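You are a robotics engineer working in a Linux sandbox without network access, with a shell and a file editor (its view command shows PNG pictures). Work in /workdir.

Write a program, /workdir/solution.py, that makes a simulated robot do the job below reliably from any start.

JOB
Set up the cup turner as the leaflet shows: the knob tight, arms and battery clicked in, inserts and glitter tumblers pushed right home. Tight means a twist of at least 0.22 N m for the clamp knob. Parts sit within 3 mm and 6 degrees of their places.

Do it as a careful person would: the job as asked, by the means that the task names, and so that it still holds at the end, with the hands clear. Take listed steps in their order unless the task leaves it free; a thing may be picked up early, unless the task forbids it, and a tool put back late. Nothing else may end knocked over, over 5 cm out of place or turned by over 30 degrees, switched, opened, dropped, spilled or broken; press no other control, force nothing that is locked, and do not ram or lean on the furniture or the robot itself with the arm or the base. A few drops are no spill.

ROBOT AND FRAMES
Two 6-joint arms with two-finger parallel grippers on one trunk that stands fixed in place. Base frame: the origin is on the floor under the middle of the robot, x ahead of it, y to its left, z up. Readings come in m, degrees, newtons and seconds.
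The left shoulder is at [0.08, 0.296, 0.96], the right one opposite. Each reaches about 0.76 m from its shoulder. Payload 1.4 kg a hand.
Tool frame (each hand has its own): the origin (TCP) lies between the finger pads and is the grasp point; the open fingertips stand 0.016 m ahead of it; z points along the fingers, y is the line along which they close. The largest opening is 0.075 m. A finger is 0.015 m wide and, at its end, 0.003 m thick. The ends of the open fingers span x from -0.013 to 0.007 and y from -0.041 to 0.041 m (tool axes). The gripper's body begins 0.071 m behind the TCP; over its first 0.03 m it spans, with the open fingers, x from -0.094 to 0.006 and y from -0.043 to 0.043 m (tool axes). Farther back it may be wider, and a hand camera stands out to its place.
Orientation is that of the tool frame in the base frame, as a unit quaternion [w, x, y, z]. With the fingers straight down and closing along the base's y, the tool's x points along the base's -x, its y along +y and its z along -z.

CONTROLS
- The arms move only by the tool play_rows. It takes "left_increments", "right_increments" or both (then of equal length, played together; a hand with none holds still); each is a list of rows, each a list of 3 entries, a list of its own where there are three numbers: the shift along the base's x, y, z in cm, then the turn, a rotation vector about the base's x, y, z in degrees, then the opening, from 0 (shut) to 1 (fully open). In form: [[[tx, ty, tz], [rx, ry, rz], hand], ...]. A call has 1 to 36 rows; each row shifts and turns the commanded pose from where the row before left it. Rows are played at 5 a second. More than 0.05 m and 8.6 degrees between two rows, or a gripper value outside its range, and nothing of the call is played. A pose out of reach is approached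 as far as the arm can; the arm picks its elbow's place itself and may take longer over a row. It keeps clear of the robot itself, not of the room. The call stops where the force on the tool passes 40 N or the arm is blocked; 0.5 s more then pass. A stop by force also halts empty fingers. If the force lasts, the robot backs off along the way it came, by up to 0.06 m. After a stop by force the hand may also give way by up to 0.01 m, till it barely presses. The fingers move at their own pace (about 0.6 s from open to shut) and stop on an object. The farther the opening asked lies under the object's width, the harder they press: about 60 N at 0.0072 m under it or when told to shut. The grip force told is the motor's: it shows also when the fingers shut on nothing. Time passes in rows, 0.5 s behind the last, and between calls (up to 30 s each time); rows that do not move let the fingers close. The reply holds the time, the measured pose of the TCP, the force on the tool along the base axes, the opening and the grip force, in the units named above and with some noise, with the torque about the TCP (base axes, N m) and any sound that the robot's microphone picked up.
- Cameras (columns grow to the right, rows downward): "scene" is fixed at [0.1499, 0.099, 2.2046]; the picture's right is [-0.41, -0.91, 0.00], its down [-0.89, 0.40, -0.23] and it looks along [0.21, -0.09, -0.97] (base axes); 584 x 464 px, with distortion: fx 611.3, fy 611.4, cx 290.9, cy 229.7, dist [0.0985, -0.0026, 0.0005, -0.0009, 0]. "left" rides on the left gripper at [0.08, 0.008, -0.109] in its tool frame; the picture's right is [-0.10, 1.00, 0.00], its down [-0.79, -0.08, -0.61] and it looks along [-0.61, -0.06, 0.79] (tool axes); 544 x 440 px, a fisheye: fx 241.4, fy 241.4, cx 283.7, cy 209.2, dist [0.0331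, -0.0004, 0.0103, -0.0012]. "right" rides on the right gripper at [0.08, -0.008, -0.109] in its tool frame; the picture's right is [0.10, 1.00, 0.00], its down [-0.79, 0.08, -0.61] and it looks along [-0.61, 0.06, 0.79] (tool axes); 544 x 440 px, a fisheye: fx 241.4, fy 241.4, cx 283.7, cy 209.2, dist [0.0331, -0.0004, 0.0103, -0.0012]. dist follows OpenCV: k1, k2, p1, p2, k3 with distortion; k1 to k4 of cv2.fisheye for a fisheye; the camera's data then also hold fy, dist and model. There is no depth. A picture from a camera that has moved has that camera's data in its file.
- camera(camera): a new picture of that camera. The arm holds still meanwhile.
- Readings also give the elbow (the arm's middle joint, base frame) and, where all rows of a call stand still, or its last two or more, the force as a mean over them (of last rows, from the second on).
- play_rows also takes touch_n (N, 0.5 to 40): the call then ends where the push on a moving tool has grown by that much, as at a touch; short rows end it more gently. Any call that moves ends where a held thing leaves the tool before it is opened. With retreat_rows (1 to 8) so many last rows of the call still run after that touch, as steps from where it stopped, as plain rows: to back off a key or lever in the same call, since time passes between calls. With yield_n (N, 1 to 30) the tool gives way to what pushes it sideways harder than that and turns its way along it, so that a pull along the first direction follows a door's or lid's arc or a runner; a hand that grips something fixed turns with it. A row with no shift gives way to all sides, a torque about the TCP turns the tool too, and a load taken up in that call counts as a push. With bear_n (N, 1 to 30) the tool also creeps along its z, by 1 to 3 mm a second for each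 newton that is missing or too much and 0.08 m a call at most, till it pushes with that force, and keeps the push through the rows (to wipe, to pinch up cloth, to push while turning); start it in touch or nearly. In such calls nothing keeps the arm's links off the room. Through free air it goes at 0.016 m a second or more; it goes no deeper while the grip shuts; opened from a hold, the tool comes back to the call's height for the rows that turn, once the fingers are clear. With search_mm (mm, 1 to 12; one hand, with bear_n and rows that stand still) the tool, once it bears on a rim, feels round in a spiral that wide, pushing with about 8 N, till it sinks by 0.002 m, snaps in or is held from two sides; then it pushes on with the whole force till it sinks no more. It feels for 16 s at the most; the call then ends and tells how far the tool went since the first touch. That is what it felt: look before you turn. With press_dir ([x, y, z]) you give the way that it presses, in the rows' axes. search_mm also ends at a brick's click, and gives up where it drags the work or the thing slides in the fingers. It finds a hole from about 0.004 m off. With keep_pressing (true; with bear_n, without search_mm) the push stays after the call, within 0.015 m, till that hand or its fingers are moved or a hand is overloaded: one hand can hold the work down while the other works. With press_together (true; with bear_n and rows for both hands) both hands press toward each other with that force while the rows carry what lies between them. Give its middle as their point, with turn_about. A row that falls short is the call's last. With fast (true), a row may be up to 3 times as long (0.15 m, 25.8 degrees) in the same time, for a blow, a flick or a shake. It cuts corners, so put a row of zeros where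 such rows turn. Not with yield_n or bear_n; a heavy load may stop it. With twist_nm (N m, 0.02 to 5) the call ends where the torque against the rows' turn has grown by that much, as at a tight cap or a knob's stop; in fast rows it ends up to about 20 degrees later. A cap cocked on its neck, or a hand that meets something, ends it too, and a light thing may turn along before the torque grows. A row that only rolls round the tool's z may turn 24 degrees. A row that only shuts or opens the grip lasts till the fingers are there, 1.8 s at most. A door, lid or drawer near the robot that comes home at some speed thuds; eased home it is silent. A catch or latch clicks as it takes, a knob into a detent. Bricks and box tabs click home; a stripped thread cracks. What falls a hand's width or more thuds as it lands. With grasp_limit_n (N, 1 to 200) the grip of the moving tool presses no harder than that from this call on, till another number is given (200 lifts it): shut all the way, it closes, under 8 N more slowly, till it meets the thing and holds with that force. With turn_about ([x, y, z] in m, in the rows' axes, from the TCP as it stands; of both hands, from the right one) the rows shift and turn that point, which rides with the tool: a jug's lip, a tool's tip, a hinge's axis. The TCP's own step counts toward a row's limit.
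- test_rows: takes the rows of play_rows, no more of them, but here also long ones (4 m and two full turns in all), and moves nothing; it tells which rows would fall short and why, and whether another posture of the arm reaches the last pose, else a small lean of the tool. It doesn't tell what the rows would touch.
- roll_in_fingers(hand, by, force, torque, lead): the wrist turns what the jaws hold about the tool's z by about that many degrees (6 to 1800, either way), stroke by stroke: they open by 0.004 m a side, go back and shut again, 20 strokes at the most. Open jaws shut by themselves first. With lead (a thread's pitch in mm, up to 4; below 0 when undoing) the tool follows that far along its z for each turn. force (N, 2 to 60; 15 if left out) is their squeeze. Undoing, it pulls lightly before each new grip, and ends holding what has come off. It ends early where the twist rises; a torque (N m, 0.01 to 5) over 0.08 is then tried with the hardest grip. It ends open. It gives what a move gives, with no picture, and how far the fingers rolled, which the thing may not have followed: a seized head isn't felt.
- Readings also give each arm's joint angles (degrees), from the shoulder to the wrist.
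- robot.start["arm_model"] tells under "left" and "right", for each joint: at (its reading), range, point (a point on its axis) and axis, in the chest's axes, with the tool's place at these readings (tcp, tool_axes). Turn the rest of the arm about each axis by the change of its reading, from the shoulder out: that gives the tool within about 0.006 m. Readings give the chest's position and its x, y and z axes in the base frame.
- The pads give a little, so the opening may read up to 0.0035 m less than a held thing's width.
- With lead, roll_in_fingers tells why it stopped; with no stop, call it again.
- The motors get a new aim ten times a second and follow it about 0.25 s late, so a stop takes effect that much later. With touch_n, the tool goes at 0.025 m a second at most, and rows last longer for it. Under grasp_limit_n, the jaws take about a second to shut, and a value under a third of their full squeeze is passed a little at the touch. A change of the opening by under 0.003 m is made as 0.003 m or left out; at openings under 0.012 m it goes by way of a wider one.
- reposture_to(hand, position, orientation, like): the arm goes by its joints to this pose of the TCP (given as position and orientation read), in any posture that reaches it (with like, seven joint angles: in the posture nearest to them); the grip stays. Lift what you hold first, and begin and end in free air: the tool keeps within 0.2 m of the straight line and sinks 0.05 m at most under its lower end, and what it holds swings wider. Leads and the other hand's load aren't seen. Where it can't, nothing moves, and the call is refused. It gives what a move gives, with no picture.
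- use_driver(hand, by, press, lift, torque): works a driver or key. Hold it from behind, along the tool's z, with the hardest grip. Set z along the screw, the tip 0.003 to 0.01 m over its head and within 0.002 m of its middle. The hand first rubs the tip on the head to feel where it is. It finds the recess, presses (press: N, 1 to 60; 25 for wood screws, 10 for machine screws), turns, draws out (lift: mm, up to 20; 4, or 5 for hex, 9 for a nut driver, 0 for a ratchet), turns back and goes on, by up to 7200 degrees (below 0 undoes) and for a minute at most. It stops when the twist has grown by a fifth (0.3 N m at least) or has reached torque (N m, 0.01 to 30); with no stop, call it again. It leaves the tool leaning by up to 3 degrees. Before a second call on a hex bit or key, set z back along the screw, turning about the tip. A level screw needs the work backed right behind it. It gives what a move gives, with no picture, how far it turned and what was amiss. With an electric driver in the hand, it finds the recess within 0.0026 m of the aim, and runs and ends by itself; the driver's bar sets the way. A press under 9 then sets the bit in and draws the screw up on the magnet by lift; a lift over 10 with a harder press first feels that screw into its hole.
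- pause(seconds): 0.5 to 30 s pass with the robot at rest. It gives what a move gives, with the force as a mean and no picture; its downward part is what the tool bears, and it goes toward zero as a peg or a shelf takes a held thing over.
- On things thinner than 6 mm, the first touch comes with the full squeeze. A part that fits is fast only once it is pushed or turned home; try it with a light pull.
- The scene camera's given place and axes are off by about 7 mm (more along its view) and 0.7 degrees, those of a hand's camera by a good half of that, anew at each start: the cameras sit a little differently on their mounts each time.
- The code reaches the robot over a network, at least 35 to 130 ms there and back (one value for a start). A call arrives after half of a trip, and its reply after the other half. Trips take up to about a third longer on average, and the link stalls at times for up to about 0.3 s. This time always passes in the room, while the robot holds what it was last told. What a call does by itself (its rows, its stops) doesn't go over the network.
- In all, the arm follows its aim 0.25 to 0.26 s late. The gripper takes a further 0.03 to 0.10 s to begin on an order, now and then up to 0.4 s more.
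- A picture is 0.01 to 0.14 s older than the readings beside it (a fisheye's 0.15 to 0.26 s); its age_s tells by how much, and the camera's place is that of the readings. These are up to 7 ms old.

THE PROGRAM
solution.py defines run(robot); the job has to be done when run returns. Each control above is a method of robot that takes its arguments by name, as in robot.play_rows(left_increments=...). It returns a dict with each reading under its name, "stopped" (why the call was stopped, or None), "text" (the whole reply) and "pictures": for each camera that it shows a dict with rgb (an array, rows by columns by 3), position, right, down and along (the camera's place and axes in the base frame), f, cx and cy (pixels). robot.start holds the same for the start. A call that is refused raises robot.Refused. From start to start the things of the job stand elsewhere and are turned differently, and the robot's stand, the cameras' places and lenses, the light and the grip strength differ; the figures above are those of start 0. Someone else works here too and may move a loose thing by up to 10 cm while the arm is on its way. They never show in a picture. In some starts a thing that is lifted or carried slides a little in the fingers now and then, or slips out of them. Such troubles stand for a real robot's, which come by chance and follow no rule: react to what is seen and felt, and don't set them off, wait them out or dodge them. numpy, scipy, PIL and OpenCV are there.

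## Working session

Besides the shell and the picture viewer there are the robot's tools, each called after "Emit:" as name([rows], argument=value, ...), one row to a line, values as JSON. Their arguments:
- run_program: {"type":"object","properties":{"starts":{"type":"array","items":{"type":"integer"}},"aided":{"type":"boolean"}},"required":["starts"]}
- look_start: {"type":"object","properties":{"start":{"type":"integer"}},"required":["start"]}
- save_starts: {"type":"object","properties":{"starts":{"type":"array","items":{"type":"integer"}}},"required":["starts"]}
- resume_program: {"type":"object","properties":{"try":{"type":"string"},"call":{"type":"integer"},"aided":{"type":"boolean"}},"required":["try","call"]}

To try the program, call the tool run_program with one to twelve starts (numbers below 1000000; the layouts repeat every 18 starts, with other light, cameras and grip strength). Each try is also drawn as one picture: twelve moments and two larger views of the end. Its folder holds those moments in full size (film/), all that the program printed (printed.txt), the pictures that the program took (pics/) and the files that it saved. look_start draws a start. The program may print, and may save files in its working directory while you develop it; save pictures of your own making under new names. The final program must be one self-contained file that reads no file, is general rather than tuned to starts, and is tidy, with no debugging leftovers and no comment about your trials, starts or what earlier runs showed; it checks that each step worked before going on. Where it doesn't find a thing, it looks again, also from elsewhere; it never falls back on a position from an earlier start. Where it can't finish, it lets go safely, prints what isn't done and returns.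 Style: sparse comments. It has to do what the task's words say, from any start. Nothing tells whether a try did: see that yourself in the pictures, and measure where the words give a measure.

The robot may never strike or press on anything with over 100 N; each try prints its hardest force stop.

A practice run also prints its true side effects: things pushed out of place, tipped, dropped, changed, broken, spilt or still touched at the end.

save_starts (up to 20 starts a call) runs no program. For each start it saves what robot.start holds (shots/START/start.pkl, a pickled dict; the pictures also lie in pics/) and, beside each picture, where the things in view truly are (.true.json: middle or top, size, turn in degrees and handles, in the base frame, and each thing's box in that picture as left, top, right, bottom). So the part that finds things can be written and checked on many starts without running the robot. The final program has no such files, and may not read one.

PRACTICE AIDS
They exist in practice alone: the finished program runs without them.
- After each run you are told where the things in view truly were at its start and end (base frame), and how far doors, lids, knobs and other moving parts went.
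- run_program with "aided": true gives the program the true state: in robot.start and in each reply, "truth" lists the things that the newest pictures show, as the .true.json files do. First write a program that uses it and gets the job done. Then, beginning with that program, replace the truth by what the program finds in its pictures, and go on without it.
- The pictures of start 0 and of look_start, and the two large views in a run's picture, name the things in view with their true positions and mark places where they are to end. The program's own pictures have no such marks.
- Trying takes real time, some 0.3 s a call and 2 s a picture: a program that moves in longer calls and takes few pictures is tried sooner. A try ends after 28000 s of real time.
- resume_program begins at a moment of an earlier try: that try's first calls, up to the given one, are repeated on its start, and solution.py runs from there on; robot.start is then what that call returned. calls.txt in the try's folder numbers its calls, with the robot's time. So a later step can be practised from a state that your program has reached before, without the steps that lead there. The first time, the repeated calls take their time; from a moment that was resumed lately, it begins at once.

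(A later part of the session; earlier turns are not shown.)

```bash
cd /workdir; cat dev/p3_hand.py
```

```text
# ---------------------------------------------------------------- the arms

FULL_WIDTH = 0.075
STIFFNESS = np.array([300.0, 390.0, 350.0, 15.0, 13.0, 9.5])
HAND_BALLS = np.array([(-44.5, 0, -185), (-44.5, 0, -130), (-44.5, 35, -80), (-44.5, -35, -80), (-20, 0, -35)]) * MM
BALL_RADII = np.array([45] * 5 + [86] + [57] * 4 + [55, 73, 34, 21, 21, 24]) * MM
BODY_BALLS = np.array([(79, 0, -119, 25), (-31, 0, -235, 61), (-61, 0, -68, 61), (-18, 0, -9, 44),
                       (-12, 32, -47, 31), (-12, -32, -47, 31)]) * MM
PLATFORM = (0, 0, 0.8265), (0.16, 0.432, 0.024), 0.0
DOWN = pose(R=np.diag([-1.0, 1.0, -1.0]))


class Trouble(Exception):
    pass


def spin(axis, angles):
    K = np.cross(np.eye(3), axis)
    a = np.asarray(angles)[..., None, None]
    return np.eye(3) + np.sin(a) * K + (1 - np.cos(a)) * K @ K


def angle_about(axis, a, b):
    return np.arctan2(np.cross(a, b) @ axis, (a * b).sum(-1) - (a @ axis) * (b @ axis))


class Linkage:
    """Forward and inverse kinematics of one arm, from the robot's own description."""

    def __init__(self, start, side):
        model, used = start["arm_model"][side], [0, 1, 3, 4, 5, 6]
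        chest = pose(start["chest position"], np.array(start["chest axes"], float).T)
        self.at, self.range = (np.array(model[k], float)[used] * DEG for k in ("at", "range"))
        self.points = apply(chest, np.array(model["point"], float)[used])
        self.axes = unit(np.array(model["axis"], float)[used] @ chest[:3, :3].T)
        self.tool = chest @ pose(model["tcp"], Rotation.from_matrix(np.array(model["tool_axes"]).T).as_matrix())
        self.wrist = self.points[5] + self.axes[5] * ((self.points[4] - self.points[5]) @ self.axes[5])

    def forward(self, q):
        """The tool's pose, and a point on and the direction of each joint's axis, for one posture or many."""
        T, points, axes = np.broadcast_to(np.eye(4), q.shape[:-1] + (4, 4)), [], []
        for k, (point, axis) in enumerate(zip(self.points, self.axes)):
            points.append(T[..., :3, :3] @ point + T[..., :3, 3])
            axes.append(T[..., :3, :3] @ axis)
            R = spin(axis, q[..., k] - self.at[k])
            T = T @ pose(point - R @ point, R)
        return T @ self.tool, np.stack(points, -2), np.stack(axes, -2)

    def loads(self, q):
        """The torque of the arm's weight on each joint."""
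        T, P, A = self.forward(q)
        masses = [(k, weight, (P[..., k, :] + P[..., k + 1, :]) / 2) for k, weight in ((1, 12), (2, 10), (3, 6))]
        masses.append((5, 8, P[..., 5, :] + 0.04 * T[..., :3, 2]))
        return sum(weight * (np.cross(EZ, centre[..., None, :] - P) * A).sum(-1) * (np.arange(6) <= last)
                   for last, weight, centre in masses)

    def inverse(self, T):
        """Joint angles for one pose or many."""
        P, A = self.points, self.axes
        D = T @ inv(self.tool)
        wrist = D[..., :3, :3] @ self.wrist + D[..., :3, 3] - P[0]
        swing = angle_about(A[0], self.wrist - P[0], wrist)
        back = spin(A[0], -swing)
        R, wrist = back @ D[..., :3, :3], (back @ wrist[..., None])[..., 0] + P[0]
        last = R @ A[5]
        a, b = A[1] @ A[5], A[1] @ np.cross(A[4], A[5])
        side = np.arctan2(b, a) - np.sign(b) * np.arccos(np.clip(last @ A[1] / np.hypot(a, b), -1, 1))
        pitch = angle_about(A[1], spin(A[4], side) @ A[5], last)
        rest = np.swapaxes(spin(A[1], pitch) @ spin(A[4], side), -1, -2) @ R
        roll = angle_about(A[5], A[4], rest @ A[4])
        reach = wrist - spin(A[1], pitch) @ (self.wrist - P[3]) - P[1]
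        upper, lower, reach = (v - A[1] * (v @ A[1])[..., None] for v in (P[2] - P[1], P[3] - P[2], reach))
        bent = angle_about(A[1], upper, lower)
        cosine = ((reach ** 2).sum(-1) - upper @ upper - lower @ lower) / (2 * norm(upper) * norm(lower))
        elbow = np.sign(bent) * np.arccos(np.clip(cosine, -1, 1)) - bent
        shoulder = angle_about(A[1], upper + spin(A[1], elbow) @ lower, reach)
        return wrap(self.at + np.stack([swing, shoulder, elbow, pitch - shoulder - elbow, side, roll], -1), 2 * np.pi)


class Calibration:
    """A Kalman filter for where the tool truly is, against where the motors say it is."""

    SPREAD = np.r_[[0.6 * DEG, 0.6 * DEG, 0.6 * DEG, 2 * DEG, 1.5 * DEG, 0.5 * DEG], [0.02 * DEG] * 2, [0.05 * DEG] * 4,
                   [3 * MM] * 3, 0.4 * DEG, 0.4 * DEG, 2.5 * DEG, 15 * MM, 15 * MM, 3 * MM, 0.2 * DEG, 0.2 * DEG, 1.5 * DEG]
    ROOM, PIVOT = slice(18, 24), np.array([0.45, 0, 0.8])
    LOCAL = np.r_[[0.7 * MM] * 3, [0.18 * DEG] * 3]

    def __init__(self, linkage):
        self.linkage = linkage
        self.state = np.zeros(30)
        self.state[8:10] = 0.1 * DEG
        self.cover = np.diag(np.r_[self.SPREAD, self.LOCAL] ** 2)
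        self.anchor = linkage.tool

    def memory(self, read):
        distance, angle = gap(read, self.anchor)
        return np.exp(-distance / 0.15 - angle / 60)

    def basis(self, read, memory):
        q, p, R = self.linkage.inverse(read), read[:3, 3], read[:3, :3]
        _, P, A = self.linkage.forward(q)
        J = np.vstack([np.cross(A, p - P).T, A.T])
        room = np.block([[np.eye(3), np.cross(np.eye(3), p - self.PIVOT).T], [np.zeros((3, 3)), np.eye(3)]])
        return np.hstack([J, J * self.linkage.loads(q), block_diag(R, R), room, memory * np.eye(6)])

    def error(self, read):
        return self.basis(read, self.memory(read)) @ self.state

    def true(self, read):
        e = self.error(read)
        return pose(read[:3, 3] + e[:3], rot(e[3:]) @ read[:3, :3])

    def reading(self, true):
        read = true
        for _ in range(3):
            e = self.error(read)
            read = pose(true[:3, 3] - e[:3], rot(-e[3:]) @ true[:3, :3])
        return read

    def joints(self, true):
        """About what the joints read when the tool is at one true pose or many."""
        room = pose(self.PIVOT) @ exp6(self.state[self.ROOM]) @ pose(-self.PIVOT)
        q = self.linkage.inverse(inv(room) @ true @ inv(exp6(self.state[12:18])))
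        return q - self.state[:6] - self.state[6:12] * self.linkage.loads(q)

    def doubt(self, read):
        """The spread of the true pose, in the tool's axes."""
        memory = self.memory(read)
        B = block_diag(read[:3, :3].T, read[:3, :3].T) @ self.basis(read, memory)
        return np.linalg.cholesky(B @ self.cover @ B.T + np.diag(self.LOCAL ** 2) * (1.3 - memory ** 2))

    def learn(self, read, true, cover):
        fade = np.r_[np.ones(24), np.full(6, min(self.memory(read), 0.85))]
        self.state, self.anchor = self.state * fade, read
        self.cover = self.cover * np.outer(fade, fade) + np.diag(np.r_[np.zeros(24), self.LOCAL ** 2] * (1 - fade ** 2))
        B, R = self.basis(read, 1.0), block_diag(true[:3, :3], true[:3, :3])
        gain = self.cover @ B.T @ np.linalg.inv(B @ self.cover @ B.T + R @ cover @ R.T)
        self.state = self.state + gain @ (np.r_[true[:3, 3] - read[:3, 3], rotvec(true @ inv(read))] - B @ self.state)
        self.cover = self.cover - gain @ B @ self.cover


class Link:
    """The line to the robot; keeps the newest readings, and whether a catch was heard to take."""

    def __init__(self, robot):
        self.robot, self.last, self.clicked = robot, robot.start, False

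    def call(self, name, **arguments):
        try:
            reply = getattr(self.robot, name)(**arguments)
        except self.robot.Refused as refusal:
            raise Trouble("the robot refused a move (%s)" % refusal)
        if "left_position" in reply:
            self.last = reply
        for sound in re.findall("snap|click|pop", str(reply.get("heard"))):
            self.clicked = sound != "pop"
        return reply


class Hand:
    """One arm. Poses given to it are true poses in the room; aim is its command in the motors' terms."""

    def __init__(self, link, side):
        self.link, self.side, self.sign = link, side, 1 if side == "left" else -1
        self.linkage = Linkage(link.last, side)
        self.calibration = Calibration(self.linkage)
        self.told_mount = inv(self.linkage.tool) @ camera_pose(link.last["pictures"][side])
        self.mount = self.told_mount
        self.update()
        self.aim = self.read
        self.opening = min(self.width / FULL_WIDTH, 1.0)
        self.held, self.held_width, self.held_at, self.firm = None, None, None, True
        self.shunned = []

    def update(self):
        readings = self.link.last
        w, x, y, z = readings[self.side + "_orientation"]
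        self.read = pose(readings[self.side + "_position"], Rotation.from_quat([x, y, z, w]).as_matrix())
        self.T = self.calibration.true(self.read)
        self.width = readings[self.side + "_width"]
        self.load, self.twist = norm(readings[self.side + "_ft_force"]), readings[self.side + "_torque"][2]

    def rows(self, aims):
        return [[((b - a)[:3, 3] * 100).tolist(), (rotvec(b @ inv(a)) / DEG).tolist(), float(self.opening)]
                for a, b in zip(aims, aims[1:])]

    def may(self, path):
        """Whether the robot would let the arm through these poses."""
        picks = np.unique(np.linspace(len(path) - 1, 0, 34).astype(int))
        rows = self.rows([self.aim] + [self.calibration.reading(path[k]) for k in picks])
        return "fall short" not in self.link.call("test_rows", **{self.side + "_increments": rows})["text"]

    def play(self, aims, rest=0, beside=None, **options):
        """Run through these commanded poses, one row each; beside is another hand with its last command."""
        aims = list(aims) + [aims[-1] if len(aims) else self.aim] * rest
        plans = {self: aims}
        if beside:
            plans[beside[0]] = [blend(beside[0].aim, beside[1], (k + 1) / len(aims)) for k in range(len(aims))]
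        for first in range(0, len(aims), 36):
            batches = {hand: [hand.aim] + plan[first:first + 36] for hand, plan in plans.items()}
            rows = {hand.side + "_increments": hand.rows(batch) for hand, batch in batches.items()}
            reply = self.link.call("play_rows", **rows, **options)
            if any("out of reach" in key for key in reply):
                reply["stopped"] = reply["stopped"] or "out of reach"
            for hand, batch in batches.items():
                hand.update()
                hand.aim = hand.read if reply["stopped"] else batch[-1]
            if self.held and ("left the tool" in (reply["stopped"] or "") or self.width < self.held_width - 6 * MM):
                part = self.drop()
                part.lost, part.T = True, moved(part.T, min(0, TABLE_LEVEL + 0.08 - part.T[2, 3]) * EZ)
                raise Trouble("the %s fell from the %s hand" % (part.kind, self.side))
            if reply["stopped"] and not options:
                raise Trouble("the %s hand was held up (%s)" % (self.side, reply["stopped"]))
            if reply["stopped"]:
                break
        return reply

    def hold(self, part):
        part.attach(self)
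        self.held, self.held_width, self.held_at = part, self.width, part.local

    def drop(self):
        part, self.held, self.firm = self.held, None, True
        part.attach(None)
        return part

    def rows_along(self, path, speed):
        """Poses along a path of commanded poses, at speed (m per row), gentle at both ends."""
        path = [self.aim] + list(path)
        lengths = [max(d / speed, a / min(7.5, speed * 400)) for d, a in map(gap, path, path[1:])]
        marks = np.r_[0, np.cumsum(lengths) + 1e-9 * np.arange(1, len(path))]
        pace = np.ones(int(np.ceil(marks[-1] + 1.2)) if marks[-1] > 1 else 1)
        pace[[0, -1]] = 0.4
        aims = []
        for s in np.cumsum(pace) / pace.sum() * marks[-1]:
            k = min(np.searchsorted(marks, s), len(path) - 1)
            aims.append(blend(path[k - 1], path[k], (s - marks[k - 1]) / (marks[k] - marks[k - 1])))
        return aims

    def go(self, *path, speed=0.03, rest=0, **options):
        return self.play(self.rows_along([self.calibration.reading(T) for T in path], speed), rest, **options)

    def follow(self, path, speed):
        """Go along a path, keeping the lead that the command has over the tool."""
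        lead = inv(self.read) @ self.aim
        return self.play(self.rows_along([self.calibration.reading(T) @ lead for T in path], speed))

    def step(self, by, speed=0.012):
        return self.play(self.rows_along([moved(self.aim, by)], speed))

    def rise(self, height, speed=0.012):
        """Go straight up, by that much or as far as the arm reaches."""
        heights = np.linspace(0.4, 1, 4) * height
        short = self.reaches(np.array([moved(self.T, h * EZ) for h in heights])) < 0
        self.step(heights[max(np.argmax(np.r_[short, True]) - 1, 0)] * EZ, speed)
        self.strayed()

    def strayed(self):
        """Whether the tool, in free air, rests far off its command; if so, it is commanded anew to where it is."""
        distance, angle = gap(self.read, self.aim)
        if distance < 0.018 and angle < 7:
            return False
        LOG("STRAYED", self.side, P6(inv(self.aim) @ self.read))
        position, orientation, like = (self.link.last[self.side + key] for key in ("_position", "_orientation", "_joint angles"))
        self.aim = self.read
        self.link.call("reposture_to", hand=self.side, position=position, orientation=orientation, like=like)
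        self.update()
        return True

    def creep(self, T, way, marks):
        """Come up to T along way by these marks (mm short of it), steering by the readings against the friction."""
        for left in marks:
            error = T[:3, 3] - way * left * MM - self.T[:3, 3]
            along = way * (error @ way)
            aim = pose(self.aim[:3, 3] + 0.9 * along + 0.7 * (error - along),
                       rot(0.6 * rotvec(T @ inv(self.T))) @ self.aim[:3, :3])
            self.play(self.rows_along([aim], 0.012))

    def strained(self, aim, force, point):
        """The command under which the soft joints, at rest under aim, press with this force at that point."""
        q = self.linkage.inverse(aim)
        _, points, axes = self.linkage.forward(q)
        return self.linkage.forward(q + (axes * np.cross(point - points, force)).sum(1) / STIFFNESS)[0]

    def relax(self):
        self.play(self.rows_along([self.read], 0.006))

    def preshape(self, width):
        self.opening = float(np.clip(width / FULL_WIDTH, 0, 1))

    def jaws(self, width):
        self.preshape(width)
        self.play([self.aim])

    def picture(self):
        time.sleep(0.4)  # pictures lag behind the readings
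        picture = self.link.call("camera", camera=self.side)["pictures"][self.side]
        view = View(picture, camera_pose(picture))
        view.hand, view.read, view.width = self, view.T @ inv(self.told_mount), self.width
        return view

    def place(self, view):
        view.T = self.calibration.true(view.read) @ self.mount
        view.own = gripper_parts(inv(self.mount), view.width, view) + [new_part("neck", inv(self.mount), view)]

    def find_mount(self, views):
        """Measure where the camera sits on the hand from the outlines of the fingers."""
        backdrop, sigma = new_part("backdrop", np.eye(4)), spread((3, 3, 6), 0.25)
        fingers = [gripper_parts(np.eye(4), view.width) for view in views]
        camera = copy.copy(views[0])
        camera.T, camera.own = self.told_mount, []
        locate(camera, camera, fingers[0][:2], fingers[0] + [backdrop], sigma)
        edge_sets = []
        for view, parts in zip(views, fingers):
            camera.smooth = view.smooth
            edge_sets.append(Edges(camera, parts[:2], parts + [backdrop], 4))
            edge_sets[-1].weight[edge_sets[-1].sides[:, 0] == edge_sets[-1].sides[:, 1]] = 0
        adjust(edge_sets, {camera: (self.told_mount, sigma)})
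        self.mount = camera.T

    def reaches(self, T):
        """Degrees to spare in the tightest joint, or mm to the robot's own body if less; for one pose or many."""
        q = self.calibration.joints(T)
        room = np.minimum(q - self.linkage.range[:, 0], self.linkage.range[:, 1] - q).min(-1) / DEG
        T = self.linkage.forward(q)[0]
        centres = BODY_BALLS[:, :3] @ np.swapaxes(T[..., :3, :3], -1, -2) + T[..., None, :3, 3]
        gaps = []
        for middle, half, radius in (PLATFORM, (self.linkage.points[0], (0, 0, 0.04), 0.055)):
            out = np.abs(centres - middle) - half
            gaps.append(norm(np.maximum(out, 0), axis=-1) - radius - BODY_BALLS[:, 3] - 5 * MM)
        bend = q[..., 2] / DEG - 20
        room = np.minimum(room, np.clip(76 + 0.3 * bend, 80, 88) - q[..., 3] / DEG)  # a stretched arm's wrist bends less
        return np.minimum(np.minimum(room, np.where(bend > -2, bend, -90)), np.min(gaps, (0, -1)) / MM)

    def balls(self, T):
        """Centres of the balls that cover the arm, for one pose or many."""
        P = self.linkage.forward(self.linkage.inverse(T))[1]
        links = [P[..., j, :] + (P[..., j + 1, :] - P[..., j, :]) * k / 5 for j, n in ((1, 5), (2, 6)) for k in range(n)]
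        return np.stack(links + [T[..., :3, :3] @ p + T[..., :3, 3] for p in HAND_BALLS], -2)

    def bulk(self):
        return gripper_parts(self.T, self.width) + [new_part("wrist", self.T)] + [self.held] * bool(self.held)

    def skin(self):
        own = np.vstack([finger_skin(max(self.width, self.opening * FULL_WIDTH)), BODY_SKIN])
        return np.vstack([own, apply(self.held.local, SKINS[self.held.kind])]) if self.held else own


def apart(a, b):
    """The gap between two arms, given their balls."""
    return (norm(a[..., None, :] - b[..., None, :, :], axis=-1) - BALL_RADII - BALL_RADII[:, None]).min((-1, -2))
```

```bash
cd /workdir; for k in 253 254 259 262; do grep "^TRUTH end" runs/039_start$k/log.txt | tr ';' '\n' | grep -i "pan"; done; grep -n "pan" runs/039_start253/log.txt | grep -v " look\|sought" | head; echo; grep -n -v "^  #\|^ look\|^   sought\|^   held\|^    push\|^  stroke\|^  stage\|^  relocate\|^  test" runs/039_start265/log.txt | tail -45 | cut -c1-260
```

```text
 pan [-34.  68.  27.] y-180 t2
 pan [-33. -28.  25.] y0 t0
 pan [-32.  69.  25.] y0 t0
 pan [-32. -27.  25.] y0 t0
 pan [-33.  68.  25.] y-180 t0
 pan [-32. -28.  25.] y-180 t0
 pan [-32.  69.  25.] y0 t0
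 pan [-32. -27.  25.] y-180 t0
1:TRUTH start [382.0 47.0 748.0|0.0 0.0 0.0] base [ 0.  0. 59.] y0 t0; motor [ 64. 186.  31.] y0 t90; pan [-63. 407.   8.] y128 t0; insert [-104.  277.   30.] y0 t90; tumbler [  12. -278.   35.] y0 t90; motor [  51. -168.   31.] y90 t90; pan [  -5. -373.    8.] y-14 t0; insert [ -99. -279.   30.] y0 t90; tumbler [  7. 278.  35.] y0 t90; bar [-161.   60.    5.] y178 t0; arm [-89. 171.  12.] y0 t90; arm [ -86. -172.   12.] y0 t90; knob [-182. -154.   10.] y-115 t0; pack [ 120. -376.   15.] y99 t90; rest [ -33. -278.    5.] y0 t0; rest [-38. 278.   5.] y0 t0
16:SURVEY base 1.47 rest 1.02 rest 0.88 red 1.40 blue 1.36 insert 1.45 insert 1.40 pan 1.38 pan 1.37 motor 1.52 motor 1.38 battery 1.62 bar 1.46 arm 1.53 arm 1.48 knob 1.07
569:PLAN pan 5.4 [('left', 't19/y-1', '[-3.4 0.0 13.9|0.0 160.0 0.0]', 0.008)]
573:  relocate pan 1 stayed 1.45 found 1.37 [-2.1 0.0 1.3|0.1 -0.6 0.3]
583:GRIP pan 57.3 of 58.0 [0.2 -0.2 0.4|0.1 0.1 0.2]
605:LINED left drip pan [0.2 0.5 0.5|-0.1 -0.2 -0.2] t17/y0
623:SLID left drip pan travel 4.5 offsets 0.8 1.1 0.9 True
629:SITS left drip pan 0.65 offsets 1.0 2.3 1.3 True False
630:HOME left drip pan
631:TIME left drip pan 703.2

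1044:GRIP insert 48.5 of 50.0 [0.0 -0.2 -0.1|0.1 0.2 0.3]
1068:LINED left insert [-0.8 -0.1 0.1|-0.3 0.1 0.0] t15/y-2
1096:  hop False short 0.7
1100:SLID left insert travel 52.8 offsets 0.3 1.4 0.4 True
1106:SITS left insert 0.39 offsets 1.2 0.4 0.2 True False
1107:HOME left insert
1108:TIME left insert 1097.1
1109:PLAN insert 5.8 [('right', 't15/y-3', '[-6.0 2.6 9.7|-0.0 178.5 -23.5]', 0.008)]
1124:GRIP insert 48.5 of 50.0 [0.1 -0.5 0.0|0.2 0.2 -0.3]
1148:LINED right insert [-0.6 0.2 -0.2|0.1 0.0 -0.3] t15/y-2
1178:  hop False short -0.4
1182:SLID right insert travel 52.6 offsets -0.8 0.8 0.7 True
1188:SITS right insert 0.37 offsets -0.2 0.3 0.2 True False
1189:HOME right insert
1190:TIME right insert 1155.6
1191:PLAN red 5.5 [('right', 't24/y-7', '[-18.4 0.0 9.4|0.0 160.0 0.0]', 0.008)]
1205:GRIP red 57.0 of 56.2 [0.7 0.7 -0.1|0.3 -0.0 0.0]
1229:LINED left tumbler [-0.3 0.3 -0.1|-0.2 -0.0 0.0] t20/y-1
1281:  hop False short -0.2
1285:SLID left tumbler travel 98.3 offsets 0.8 1.3 1.0 True
1291:SITS left tumbler 0.59 offsets 2.2 0.5 0.4 True False
1292:PRESS right t45/y67 t14/y-90 [66.2 68.9 121.7|114.6 119.1 -5.4]
1347:SITS left tumbler 0.54 offsets -0.7 0.5 0.3 True True
1348:HOME left tumbler
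1349:TIME left tumbler 1280.6
1350:PLAN blue 5.4 [('left', 't19/y-2', '[-18.4 0.0 9.4|0.0 160.0 0.0]', 0.008)]
1365:GRIP blue 57.0 of 56.2 [-0.0 -0.3 -0.1|0.1 0.0 0.2]
1370:TROUBLE right tumbler the blue fell from the left hand
1417:TROUBLE right tumbler the blue is nowhere to be seen
1448:PLAN blue 6.6 [('left', 't49/y-2', '[-22.7 1.7 6.2|-7.9 129.1 -17.0]', 0.008)]
1481:TROUBLE right tumbler there is no way to take the blue
1486:TROUBLE right tumbler there is no way to take the blue
1487:SKIP right tumbler
1492:TIME right tumbler 1568.0
1493:PLAN battery 6.5 [('right', 't49/y87', '[0.0 -11.7 13.4|-97.5 97.5 45.5]', 0.008)]
1507:GRIP battery 43.3 of 44.0 [-0.7 0.6 0.6|-0.1 -0.2 0.0]
1511:CORNER [1 1 0] 60
1530:LINED battery [0.4 -0.1 -0.3|0.3 0.1 0.1] t44/y80
1554:  hop False short 4.0
1558:SLID battery travel 6.8 offsets -0.8 1.8 1.6 True
1564:SITS battery 0.70 offsets -0.1 0.5 2.2 True True
1565:HOME battery
1566:TIME battery 1628.3
1568:TRUTH end [418.0 21.0 748.0|0.0 0.0 -2.0] base [ 0.  0. 59.] y0 t0; motor [54. 68. 63.] y0 t90; pan [-31.  67.  25.] y0 t0; tumbler [-24.  68.  70.] y0 t90; motor [ 54. -28.  63.] y0 t90; pan [-32. -28.  25.] y0 t0; insert [-44. -29.  71.] y0 t90; tumbler
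1569:END cpu 426 calls 1074
```

```bash
cd /workdir; cat dev/p4d_survey.py; sed -n 1,276p dev/p4c_find.py | sed -n 150,276p
```

```text
def find_board(views):
    """The pose at which a rectangle of the board's size is bluest against a band round it."""
    step, top = 0.008, TABLE_LEVEL + BOARD_THICKNESS * MM
    x, y = np.meshgrid(np.arange(0.05, 0.85, step), np.arange(-0.8, 0.8, step), indexing="ij")
    grid = np.stack([x, y, np.full_like(x, top)], -1)
    total, count = np.zeros_like(x), np.ones_like(x)
    for view in views:
        uv, eye = view.project(grid), view.T[:3, 3]
        seen = view.inside(uv) & np.isinf(cast(view.own, eye, unit(grid - eye).reshape(-1, 3))[0]).reshape(x.shape)
        colour = np.log(view.sample(uv) + 0.05)
        total += seen * np.clip(colour[..., 2] - colour[..., 0], -0.4, 0.4)
        count += seen
    best = []
    for yaw in np.arange(-30, 30.1, 1.0):
        patch = np.stack(np.meshgrid(np.arange(-40, 41), np.arange(-70, 71), [0], indexing="ij"), -1)[:, :, 0] * step
        out = (np.abs(apply(turn(EZ, -yaw), patch)[..., :2]) - np.array(BOARD_SIZE) * MM / 2).max(-1)
        kernel = np.clip(-out / step, -1, 1) * (np.abs(out) < 0.04)
        score = cv2.filter2D(total / count, -1, kernel / np.abs(kernel).sum(), borderType=cv2.BORDER_CONSTANT)
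        best.append((score.max(), tuple(grid.reshape(-1, 3)[score.argmax()]), yaw))
    score, at, yaw = max(best)
    return pose(at) @ turn(EZ, yaw), score


def calibrate(world, views):
    """Set the board, and both hands against it, from their first pictures."""
    for hand in world.hands:
        hand.find_mount([view for view in views if view.hand is hand])
    for view in views:
        view.hand.place(view)
    world.set_board(find_board(views)[0])
    for hand in world.hands:
        own, trials = [view for view in views if view.hand is hand], []
        for first in range(len(own)):
            hand.calibration = Calibration(hand.linkage)
            trials.append((sum(world.register(view).quality for view in own[first:] + own[:first]), hand.calibration))
        hand.calibration = max(trials, key=lambda trial: trial[0])[1]
    drift = np.mean([hand.calibration.state[Calibration.ROOM] for hand in world.hands], 0) * (1, 1, 0, 0, 0, 1)
    world.board.T = pose(Calibration.PIVOT) @ exp6(-drift) @ pose(-Calibration.PIVOT) @ world.board.T
    for hand in world.hands:
        hand.calibration.state[Calibration.ROOM] -= drift
    for view in views:
        world.register(view)


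# Where the left hand looks from first (x, y, z, yaw, tilt); the right hand mirrors it.
OUTLOOKS = [(0.27, 0.38, 1.0, -15, 20), (0.30, 0.12, 0.99, -35, 22), (0.40, 0.12, 0.96, 5, 12),
            (0.42, 0.33, 0.95, -45, 10), (0.32, 0.33, 0.93, 15, 18)]
ROUNDS = ("base", "red blue insert insert rest rest", "red blue insert insert pan pan motor motor battery bar arm arm knob")
SURE = 0.75


def leaning(point, yaw, tilt):
    return pose(point) @ turn(EZ, yaw) @ turn(EY, -tilt) @ DOWN


def look_round(world):
    views = []
    outlooks = {hand: [leaning((x, 0.05 + hand.sign * y, z), hand.sign * yaw, tilt) for x, y, z, yaw, tilt in OUTLOOKS]
                for hand in world.hands}
    for hand in world.hands:
        hand.go(outlooks[hand][0])
    for hand in world.hands:
        for T, opening in zip(outlooks[hand], itertools.cycle((1.0, 0.6))):
            hand.opening = opening
            hand.go(T, speed=0.04, rest=2)
            views.append(hand.picture())
        hand.go(outlooks[hand][0])
    return views


def survey(world):
    """Find the board and all that lies on it."""
    views, merits = look_round(world), {}
    calibrate(world, views)
    for kinds in ROUNDS:
        world.parts = [part for part in world.parts if part.kind in FLAT]
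        finder = Finder(world, views)
        for kind in kinds.split():
            merit, T = finder.find(kind, None, turn(EX, -90 * (kind == "battery")))
            part = new_part(kind, T if merit else world.board.T @ T)
            part.slack, part.lost, merits[part] = resting(T, 1.5, 1.5, 0.15 if kind in FLAT else 1), merit < 0.3, merit
            world.parts.append(part)
            if not part.lost:
                finder.add(part)
            if kind == "base":
                world.base = part
                if merit < SURE:
                    seek(world, part, views)
        for view in views:
            world.register(view)
    LOG("SURVEY", " ".join("%s %.2f" % (p.kind, merits[p]) for p in world.parts))
    world.parts = [part for part in world.parts if not (part.kind == "rest" and part.lost)]
    for part in world.parts:
        if merits[part] < SURE and part.kind not in FLAT:
            seek(world, part)


def peek(world, point, earlier=(), hidden=()):
    """Take a picture of that point, from another side than the earlier ones."""
    options = []
    for hand, yaw, tilt, far in itertools.product(world.hands, range(-90, 91, 30), (0, 20, 40), (140, 190)):
        T = leaning(point, yaw, tilt) @ shift(x=-35, z=-far)
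        eye, room = (T @ hand.mount)[:3, 3], hand.reaches(T)
        if room > 8 and T[2, 3] > TABLE_LEVEL + 0.16 and clearance(swept([T], hand.skin()), world.fixtures + world.lying())[0] > 0.025:
            blocked = cast(world.lying(hidden), eye, unit(point - eye)[None])[0][0] < norm(point - eye) - 0.03
            fresh = min([norm(eye - view.T[:3, 3]) for view in earlier] + [0.15])
            cost = 3 * bool(hand.held) + 3 * blocked - 20 * fresh + 10 / room + far / 100 + gap(hand.T, T)[0]
            options.append((cost, len(options), hand, T))
    for _, _, hand, T in sorted(options)[:6]:
        world.park(world.other(hand))
        hand.opening = hand.opening if hand.held else 1.0
        if world.route(hand, T):
            world.travel(hand, T)
            return hand
    return None


def relocate(world, part, views, near):
    """Put the part where these pictures show it; tells whether they do."""
    finder, kind = Finder(world, views, world.group(part)), kind_of(world.group(part))
    stayed, found = finder.confirm(kind, part.T), finder.find(kind, near, part.T)
    merit, T = stayed if stayed[0] + 0.12 > found[0] else found
    LOG("  relocate", part.kind, len(views), "stayed %.2f found %.2f" % (stayed[0], found[0]), P6(inv(part.T) @ found[1]))
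    if merit > (0.5 if T is stayed[1] and not part.lost else SURE - 0.075 * (len(views) - 1)):
        part.T, part.lost = T, False
        part.slack = resting(T, 1.5, 1.5, 0.1 if part.kind in FLAT else 1)
        return True
    return False


def seek(world, part, views=()):
    """Look for a part from round about where it was, and then all over the table."""
    views, here = list(views), np.r_[part.T[:2, 3], world.board.T[2, 3] + 0.02]
    around = [apply(world.board.T, (x, y, 0.02)) for x in (-0.11, 0.09) for y in (-0.42, -0.21, 0, 0.21, 0.42)]
    part.lost = True
    for point in [here] * 3 + sorted(around, key=lambda p: norm(p - here)):
        hand = peek(world, point, views, world.group(part))
        if hand:
            views.append(world.look(hand))
            if relocate(world, part, views[-4:], point):
                world.register(views[-1], part)
                return
    raise Trouble("the %s is nowhere to be seen" % part.kind)


def inspect(world, hand, part):
    """Make sure of a part that may have been moved; tells whether this hand sees it about where it was thought to be."""
    before, part.slack = part.T, resting(part.T, 3, 3, 0.1 if part.kind in FLAT else 1)
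    view = world.look(hand, part)
    if relocate(world, part, [view], part.T[:3, 3]):
        world.register(view, part)
    else:
        seek(world, part, [view])
        return False
    distance, angle = gap(before, part.T)
    return distance < 0.006 and angle < 8
class Finder:
    """Looks for parts in some pictures, by their colours first and then by their edges."""

    def __init__(self, world, views, lost=()):
        self.world, self.lost = world, list(lost)
        self.evidence = [Evidence(view, self.scene(view)) for view in views]
        self.floor = Relief(world.fixtures[:2])
        self.relief = copy.copy(self.floor)
        for part in world.known(self.lost):
            self.relief.add(part)

    def scene(self, view):
        return [p for p in self.world.scenery(view.hand) + self.world.fixtures[2:3] if p not in self.lost]

    def add(self, part):
        for known in self.evidence + [self.relief]:
            known.add(part)

    def peaks(self, kind, relief, near, count=3):
        points, _, materials = PATCHES[kind]
        material = np.bincount(materials).argmax()
        size = np.sort(np.ptp(points[materials == material], axis=0))
        grid, ground = relief.grid[::2, ::2], relief.height[::2, ::2]
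        total = np.zeros_like(ground)
        for share in (0.5, 0.9):
            points = np.dstack([grid, ground + share * size[0]])
            gains, seen = zip(*(e.gain(points, material, np.array([[[0.2]], [[1.0]]])) for e in self.evidence))
            total += np.max(gains, 1).sum(0) / (np.sum(seen, 0) + 1)
        total = cv2.GaussianBlur(total, (0, 0), np.sqrt(size[1] * size[2]) / 5 / (2 * relief.STEP))
        total[(np.abs(apply(inv(self.world.board.T), np.dstack([grid, ground]))) > (0.225, 0.54, 0.1)).any(-1)] = -9
        if near is not None:
            total -= 2 * (norm(grid - near[:2], axis=-1) / 0.2) ** 4
        found = []
        for _ in range(count):
            k = np.unravel_index(total.argmax(), total.shape)
            if not found or total[k] > max(0.3 * best, 0):
                best = total[k] if not found else best
                found.append(np.r_[grid[k], ground[k]])
            total[norm(grid - grid[k], axis=-1) < 0.5 * size[2] + 0.015] = -9
        return found

    def climb(self, kind, relief, evidence, poses, scales):
        """Nudge each pose into one that explains the pictures better; gives them with their values, best first."""
        size = np.ptp(SHAPES[kind].corners, axis=0)
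        rows, dims = np.arange(len(poses)), 3 if kind in FLAT else 6

        def nudged(poses, amounts):
            """The poses moved by these amounts: along, across, round, up, and tipped both ways."""
            lying = poses[:, :2, :3] * size
            along = lying[rows, :, norm(lying, axis=1).argmax(1)]
            axes = spin(EZ, np.arctan2(along[:, 1], along[:, 0]))
            reach = np.abs(np.swapaxes(axes, 1, 2) @ poses[:, :3, :3]) @ size
            by = np.zeros(amounts.shape[:2] + (6,))
            by[..., [0, 1, 5, 2, 3, 4][:dims]] = amounts
            shifts = by[..., :3] * (reach * (0.2, 0.2, 0) + 0.004)[:, None] @ np.swapaxes(axes, 1, 2)
            turned = Rotation.from_rotvec((by[..., 3:] * 0.22 @ np.swapaxes(axes, 1, 2)).reshape(-1, 3)).as_matrix()
            tried = pose((poses[:, None, :3, 3] + shifts).reshape(-1, 3), turned @ poses[:, :3, :3].repeat(by.shape[1], 0))
            floor = relief.lowest(kind, tried)
            above = np.maximum(poses[:, 2, 3] - relief.lowest(kind, poses), 0)[:, None] + shifts[..., 2]
            tried[:, 2, 3] = floor + np.clip(above.ravel(), 0, 0.008)
            gain, outline = np.sum([e.weigh(kind, tried) for e in evidence], 0)
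            lifted = tried[:, 2, 3] - floor + 0.7 * (tried[:, 2, 3] - TABLE_LEVEL)
            return tried.reshape(len(poses), -1, 4, 4), gain.reshape(len(poses), -1), outline.mean(), lifted.reshape(len(poses), -1)

        for scale in scales:
            steps = np.r_[np.zeros((1, dims)), np.eye(dims), -np.eye(dims)] * scale
            tried, gain, outline, lifted = nudged(poses, np.tile(steps, (len(poses), 1, 1)))
            values = gain / (outline + 1e-6) - 4 * lifted
            ahead, back = np.maximum(values[:, 1:] - values[:, :1], 0).reshape(-1, 2, dims).swapaxes(0, 1)
            joint, gain, _, lifted = nudged(poses, np.sign(ahead - back)[:, None] * scale)
            tried, values = np.hstack([tried, joint]), np.hstack([values, gain / (outline + 1e-6) - 4 * lifted])
            poses, value = tried[rows, values.argmax(1)], values.max(1)
        return poses[np.argsort(-value)], np.sort(value)[::-1]

    def judge(self, kind, T, evidence, tilt):
        """Fit the edges of a part at about T; gives the pose, what its edges and colours earn, and out of how much."""
        part, sigma = new_part(kind, T), spread((4, 4, 0.5 * tilt), (tilt, tilt, 5), level(T))
        scenes = [self.scene(e.view) + [part] for e in evidence]
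        locate(evidence[0].view, part, [part], scenes[0], sigma, 1)
        for reach, widths in ((5, (3, 2)), (4, (1.6, 1.2, 1))):
            edge_sets = [Edges(e.view, [part], scene, reach) for e, scene in zip(evidence, scenes)]
            adjust(edge_sets, {part: (T, sigma)}, widths)
        gain, outline = np.sum([e.weigh(kind, part.T[None]) for e in evidence], 0)[:, 0]
        counts = [edges.weight.sum() if edges.count else 0 for edges in edge_sets]
        return part.T, (np.dot([edges.quality() - 0.35 for edges in edge_sets], counts), gain), (sum(counts) + 10, outline + 1e-3)

    def clearest(self, kind, T):
        outlines = [e.weigh(kind, T[None])[1][0] for e in self.evidence]
        return [self.evidence[k] for k in np.argsort(outlines)[::-1][:4]]

    def confirm(self, kind, T):
        T, earned, out_of = self.judge(kind, T, self.clearest(kind, T), 0.1 if kind in FLAT else 1.5)
        return 0.35 + np.divide(earned, out_of).sum(), T

    def find(self, kind, near, before):
        """The merit (about 1 if sure) and pose of the likeliest such part; before is how it stood when last seen."""
        relief = self.floor if kind in FLAT else self.relief
        turned = distinct(kind, [Y @ S for S in SIDES[:1 if kind in FLAT else 6] for Y in turns(EZ, 20)], 15)
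        spots, found = [], [(0.0, before)]
        starts = [(peak, pose(peak - EZ, turned[:, :3, :3])) for peak in self.peaks(kind, relief, near)]
        if kind == "turner":
            starts.append((before[:3, 3], np.array([before @ shift(x, y) for x, y in itertools.product(range(-90, 91, 30), repeat=2)])))
        for spot, poses in starts:
            evidence = self.clearest(kind, pose(spot + 0.02 * EZ))
            poses, values = self.climb(kind, relief, evidence[:3], poses, (1, 0.8))
            spots.append((values[0], evidence, poses))
        spots.sort(key=lambda spot: -spot[0])
        for value, evidence, poses in spots:
            if value > 0 and (value > spots[0][0] - 0.25 or max(merit for merit, _ in found) < 1.2):
                poses = self.climb(kind, relief, evidence, distinct(kind, poses, 30)[:12], (0.8, 0.6, 0.4, 0.25))[0]
                turned_over = [poses[0] @ S @ Y for S in SIDES[:1 if kind in FLAT else 6] for Y in turns(EZ, 90)]
                turned_over = pose(poses[0, :3, 3] - EZ, np.array(turned_over)[:, :3, :3])
                poses = distinct(kind, np.r_[poses[:1], turned_over, poses[1:4]], 25)
                poses = self.climb(kind, relief, evidence, poses, (0.6, 0.4, 0.25, 0.15))[0]
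                usual = np.array([stands_like(kind, T, before) for T in poses])
                poses = poses[(np.cumsum(usual) <= 5) & usual | (np.arange(len(poses)) < 5)]
                if kind == "rest":
                    poses = [poses[0] @ shift(x=x) for x in range(-60, 61, 12)]
                judged = [self.judge(kind, relief.settle(kind, T), evidence, 0.5) for T in poses]
                if kind not in FLAT and np.ptp(relief.at(apply(poses[0], 1.1 * SKINS[kind]))) > 2 * MM:
                    judged += [self.judge(kind, relief.flatten(kind, poses[0]), evidence, 0.5)]
                    judged += [self.judge(kind, T, evidence, 4) for T in poses[:2]]
                fitted, earned, out_of = map(np.array, zip(*judged))
                merits = 0.35 + (earned / np.maximum(np.median(out_of, 0), 0.8 * out_of)).sum(1) - 0.15 * (np.arange(len(judged)) > len(poses))
                found += zip(merits, fitted)
        merit, T = max(found, key=lambda f: f[0] + 0.08 * stands_like(kind, f[1], before))
        return merit, likest(kind, T, before)
```

```bash
cd /workdir; cat dev/p1_models.py | sed -n 1,100p; grep -h "^TRUTH end" runs/03[4-9]_start*/log.txt | tr ';' '\n' | grep " pan" | awk '{$1=$1};1' | sed 's/ y[-0-9]*//' | sort | uniq -c | sort -rn | head -40
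```

```text
# ---------------------------------------------------------------- the kit
# Each part's frame is that of its place on the base: x towards the motors, y left, z up.

BLOCK_X, POST_Y, STATIONS = 62.4, 20.0, (68.0, -28.0)
PLATE_TOP, POCKET_FLOOR, POST_TOP, STUD_TOP = 17.4, 32.0, 102.0, 118.0
PAN_X, DOCK = -31.5, (62.2, -92.5)
BOARD_SIZE, BOARD_THICKNESS, TABLE_LEVEL = (340.0, 820.0), 8.0, 0.74


def block(x, y, z, material="none"):
    return Solid(list(itertools.product(x, y, z)), material)


def base_solids():
    solids = [box(about(0, 190), about(0, 236), (2, PLATE_TOP), "plate")]
    outer, inner, z = about(BLOCK_X, 63.4), about(BLOCK_X, 52), (PLATE_TOP, 46)
    left, right = (about(y, 48) for y in STATIONS)
    for y in ((POST_Y - 80, right[0]), (right[1], left[0]), (left[1], POST_Y + 80)):
        solids.append(box(outer, y, z, "black"))
    for y in (left, right):
        solids += [box((outer[0], inner[0]), y, z, "black"), box((inner[1], outer[1]), y, z, "black"),
                   box(inner, y, (PLATE_TOP, POCKET_FLOOR), "black")]
    solids += [box(about(BLOCK_X, 14), about(POST_Y, 14), (46, POST_TOP), "metal"),
               cylinder(EZ, (POST_TOP, STUD_TOP), 2.6, "metal", (BLOCK_X, POST_Y, 0))]
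    for y in STATIONS:
        solids += frame(about(PAN_X, 105.1), about(y, 59), (PLATE_TOP, 18.7), 4.9, "black")
    return solids + frame(about(DOCK[0], 46), about(DOCK[1], 31.6), (PLATE_TOP, 29.6), 2.4, "black")


def knob_solids():
    lobe = np.array([(0, 0), (12.3, -7.1), (16.6, -2.4), (16.6, 2.4), (12.3, 7.1)])
    solids = [cylinder(EZ, (-10.5, -0.5), 9.2, "black")]
    for k in range(6):
        outline = lobe @ turn(EZ, 60 * k)[:2, :2]
        low, high = (np.c_[outline, np.full(5, z)] for z in (-0.5, 10.2))
        edges = [(ring[i], ring[i + 1]) for ring in (low, high) for i in (1, 2, 3)]
        solids.append(Solid(np.vstack([low, high]), "black", edges + [(low[i], high[i]) for i in (2, 3)], step=2))
    return solids


def tumbler_solids(colour):
    return [cylinder(EX, (-49.8, 50), (27.9, 28.4), colour), cylinder(EX, (-50, -49.8), 27.9, "metal", rims=())]


def finger_solids(sign, with_edges):
    levels = [(16, 6.3, -5.7, 2.8, 0), (-10.8, 6.4, -28.6, 7.5, 0.7), (-44, 6.6, -52.3, 21.3, 2.4), (-56, 7, -94, 27, 3)]
    rings = [np.array([(front, sign * pad, z), (front, sign * thick, z), (back, sign * (pad + thick / 2), z),
                       (back, sign * pad, z)]) for z, front, back, thick, pad in levels]
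    solids = []
    for k, (a, b) in enumerate(zip(rings, rings[1:])):
        edges = [(a[i], b[i]) for i in (0, 1, 3)] + [(a[0], a[1]), (a[0], a[3])] * (k == 0)
        solids.append(Solid(np.vstack([a, b]), "hand", edges if with_edges and k < 2 else (), step=1.5))
    return solids


SHAPES = {kind: Shape(solids) for kind, solids in {
    "base": base_solids(),
    "motor": [box((-24.8, 24.8), about(0, 46), about(0, 62), "grey"),
              box((-43, -24.8), about(0, 8), about(9, 8), "metal"),
              cylinder(EX, (-25, -24.8), 14.8, "black", (0, 0, 9), rims=(0,))],
    "bar": frame(about(0, 15.2), about(0, 15.2), (-5, 5), (6.1, 67.1), "alu"),
    "knob": knob_solids(),
    "pan": frame(about(0, 100), about(0, 54), about(0, 17), 2, "pink")
    + [box(about(0, 100), about(0, 54), (-8.5, -6.5), "pink")],
    "arm": [box((29.5, 52.5), about(0, 24), about(0, 24), "white"), cylinder(EX, (-51, 29.5), 7.9, "white"),
            cylinder(EX, (-52.5, -51), (6.5, 7.9), "white", rims=()), cylinder(EX, (-2.6, 1.7), 11.9, "white")],
    "insert": [cylinder(EX, (-24.2, 24.2), 25, "green"), cylinder(EX, (-26, -24.2), (22.6, 25), "green", rims=(0,)),
               cylinder(EX, (24.2, 26), (25, 22.6), "green", rims=(1,)), cylinder(EX, (-26.1, 26.1), 8.6, "bore")],
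    "red": tumbler_solids("red"),
    "blue": tumbler_solids("blue"),
    "battery": [box(about(0, 44), about(0, 30), about(0, 42), "orange"),
                box(about(0, 35.5), (-15.1, -14), about(8, 15), "label")],
    "rest": [box(about(0, 200), (-28, -15), (0, 11), "rest"), box(about(0, 200), (15, 28), (0, 11), "rest"),
             block(about(0, 200), (-15, 15), (0, 3), "rest")],
    "board": [box(*(about(0, s) for s in BOARD_SIZE), (-0.5, 0), "board", step=6),
              block(*(about(0, s) for s in BOARD_SIZE), (-BOARD_THICKNESS, -0.5), "rest")],
    "table": [block((-210, 600), (-610, 620), (-40, -BOARD_THICKNESS), "wood")],
    "finger+": finger_solids(1, True),
    "finger-": finger_solids(-1, True),
    "palm": [block((-95, 8), (-66, 66), (-100, -50), "hand")],
    "neck": [cylinder(EZ, (-200, -100), 33, "hand", (-44.5, 0, 0))],
    "wrist": [cylinder(EZ, (-140, -100), 31, "hand", (-44.5, 0, 0)), cylinder(EZ, (-270, -140), 48, "hand", (-44.5, 0, 0)),
              block((66, 110), (-25, 25), (-143, -99), "hand"), block((-15, 70), (-10, 10), (-135, -115), "hand")],
    "leaflet": [Solid([(x, y, z) for y in (-290, 290) for x, z in ((205, -8), (400, -8), (290, 270), (400, 270))], "none")],
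    "wall": [block((-600, 600), (-700, -605), (-50, 800))],
    "backdrop": [block((-2000, 2000), (-2000, 2000), (200, 300), "white"),
                 block((-300, -200), (-2000, 2000), (-2000, 2000), "white")],
}.items()}


def new_part(kind, T, parent=None):
    return Part(kind, SHAPES[kind], T, parent)


def skin(solids, step):
    """Points spread over the surface of some solids."""
    points = []
    for solid in solids:
        for a, b, c in solid.corners[ConvexHull(solid.corners).simplices]:
      4 pan [-32. 69. 25.] t0
      4 pan [-32. -28. 25.] t0
      3 pan [-32. -27. 25.] t0
      2 pan [-31. -27. 25.] t0
      1 pan [-34. 68. 27.] t2
      1 pan [-33. 68. 25.] t0
      1 pan [-33. 67. 25.] t0
      1 pan [-33. -28. 25.] t0
      1 pan [-32. 68. 25.] t0
      1 pan [-31. 68. 25.] t0
      1 pan [-31. 67. 25.] t0
      1 pan [ 66. 386. 8.] t8
```

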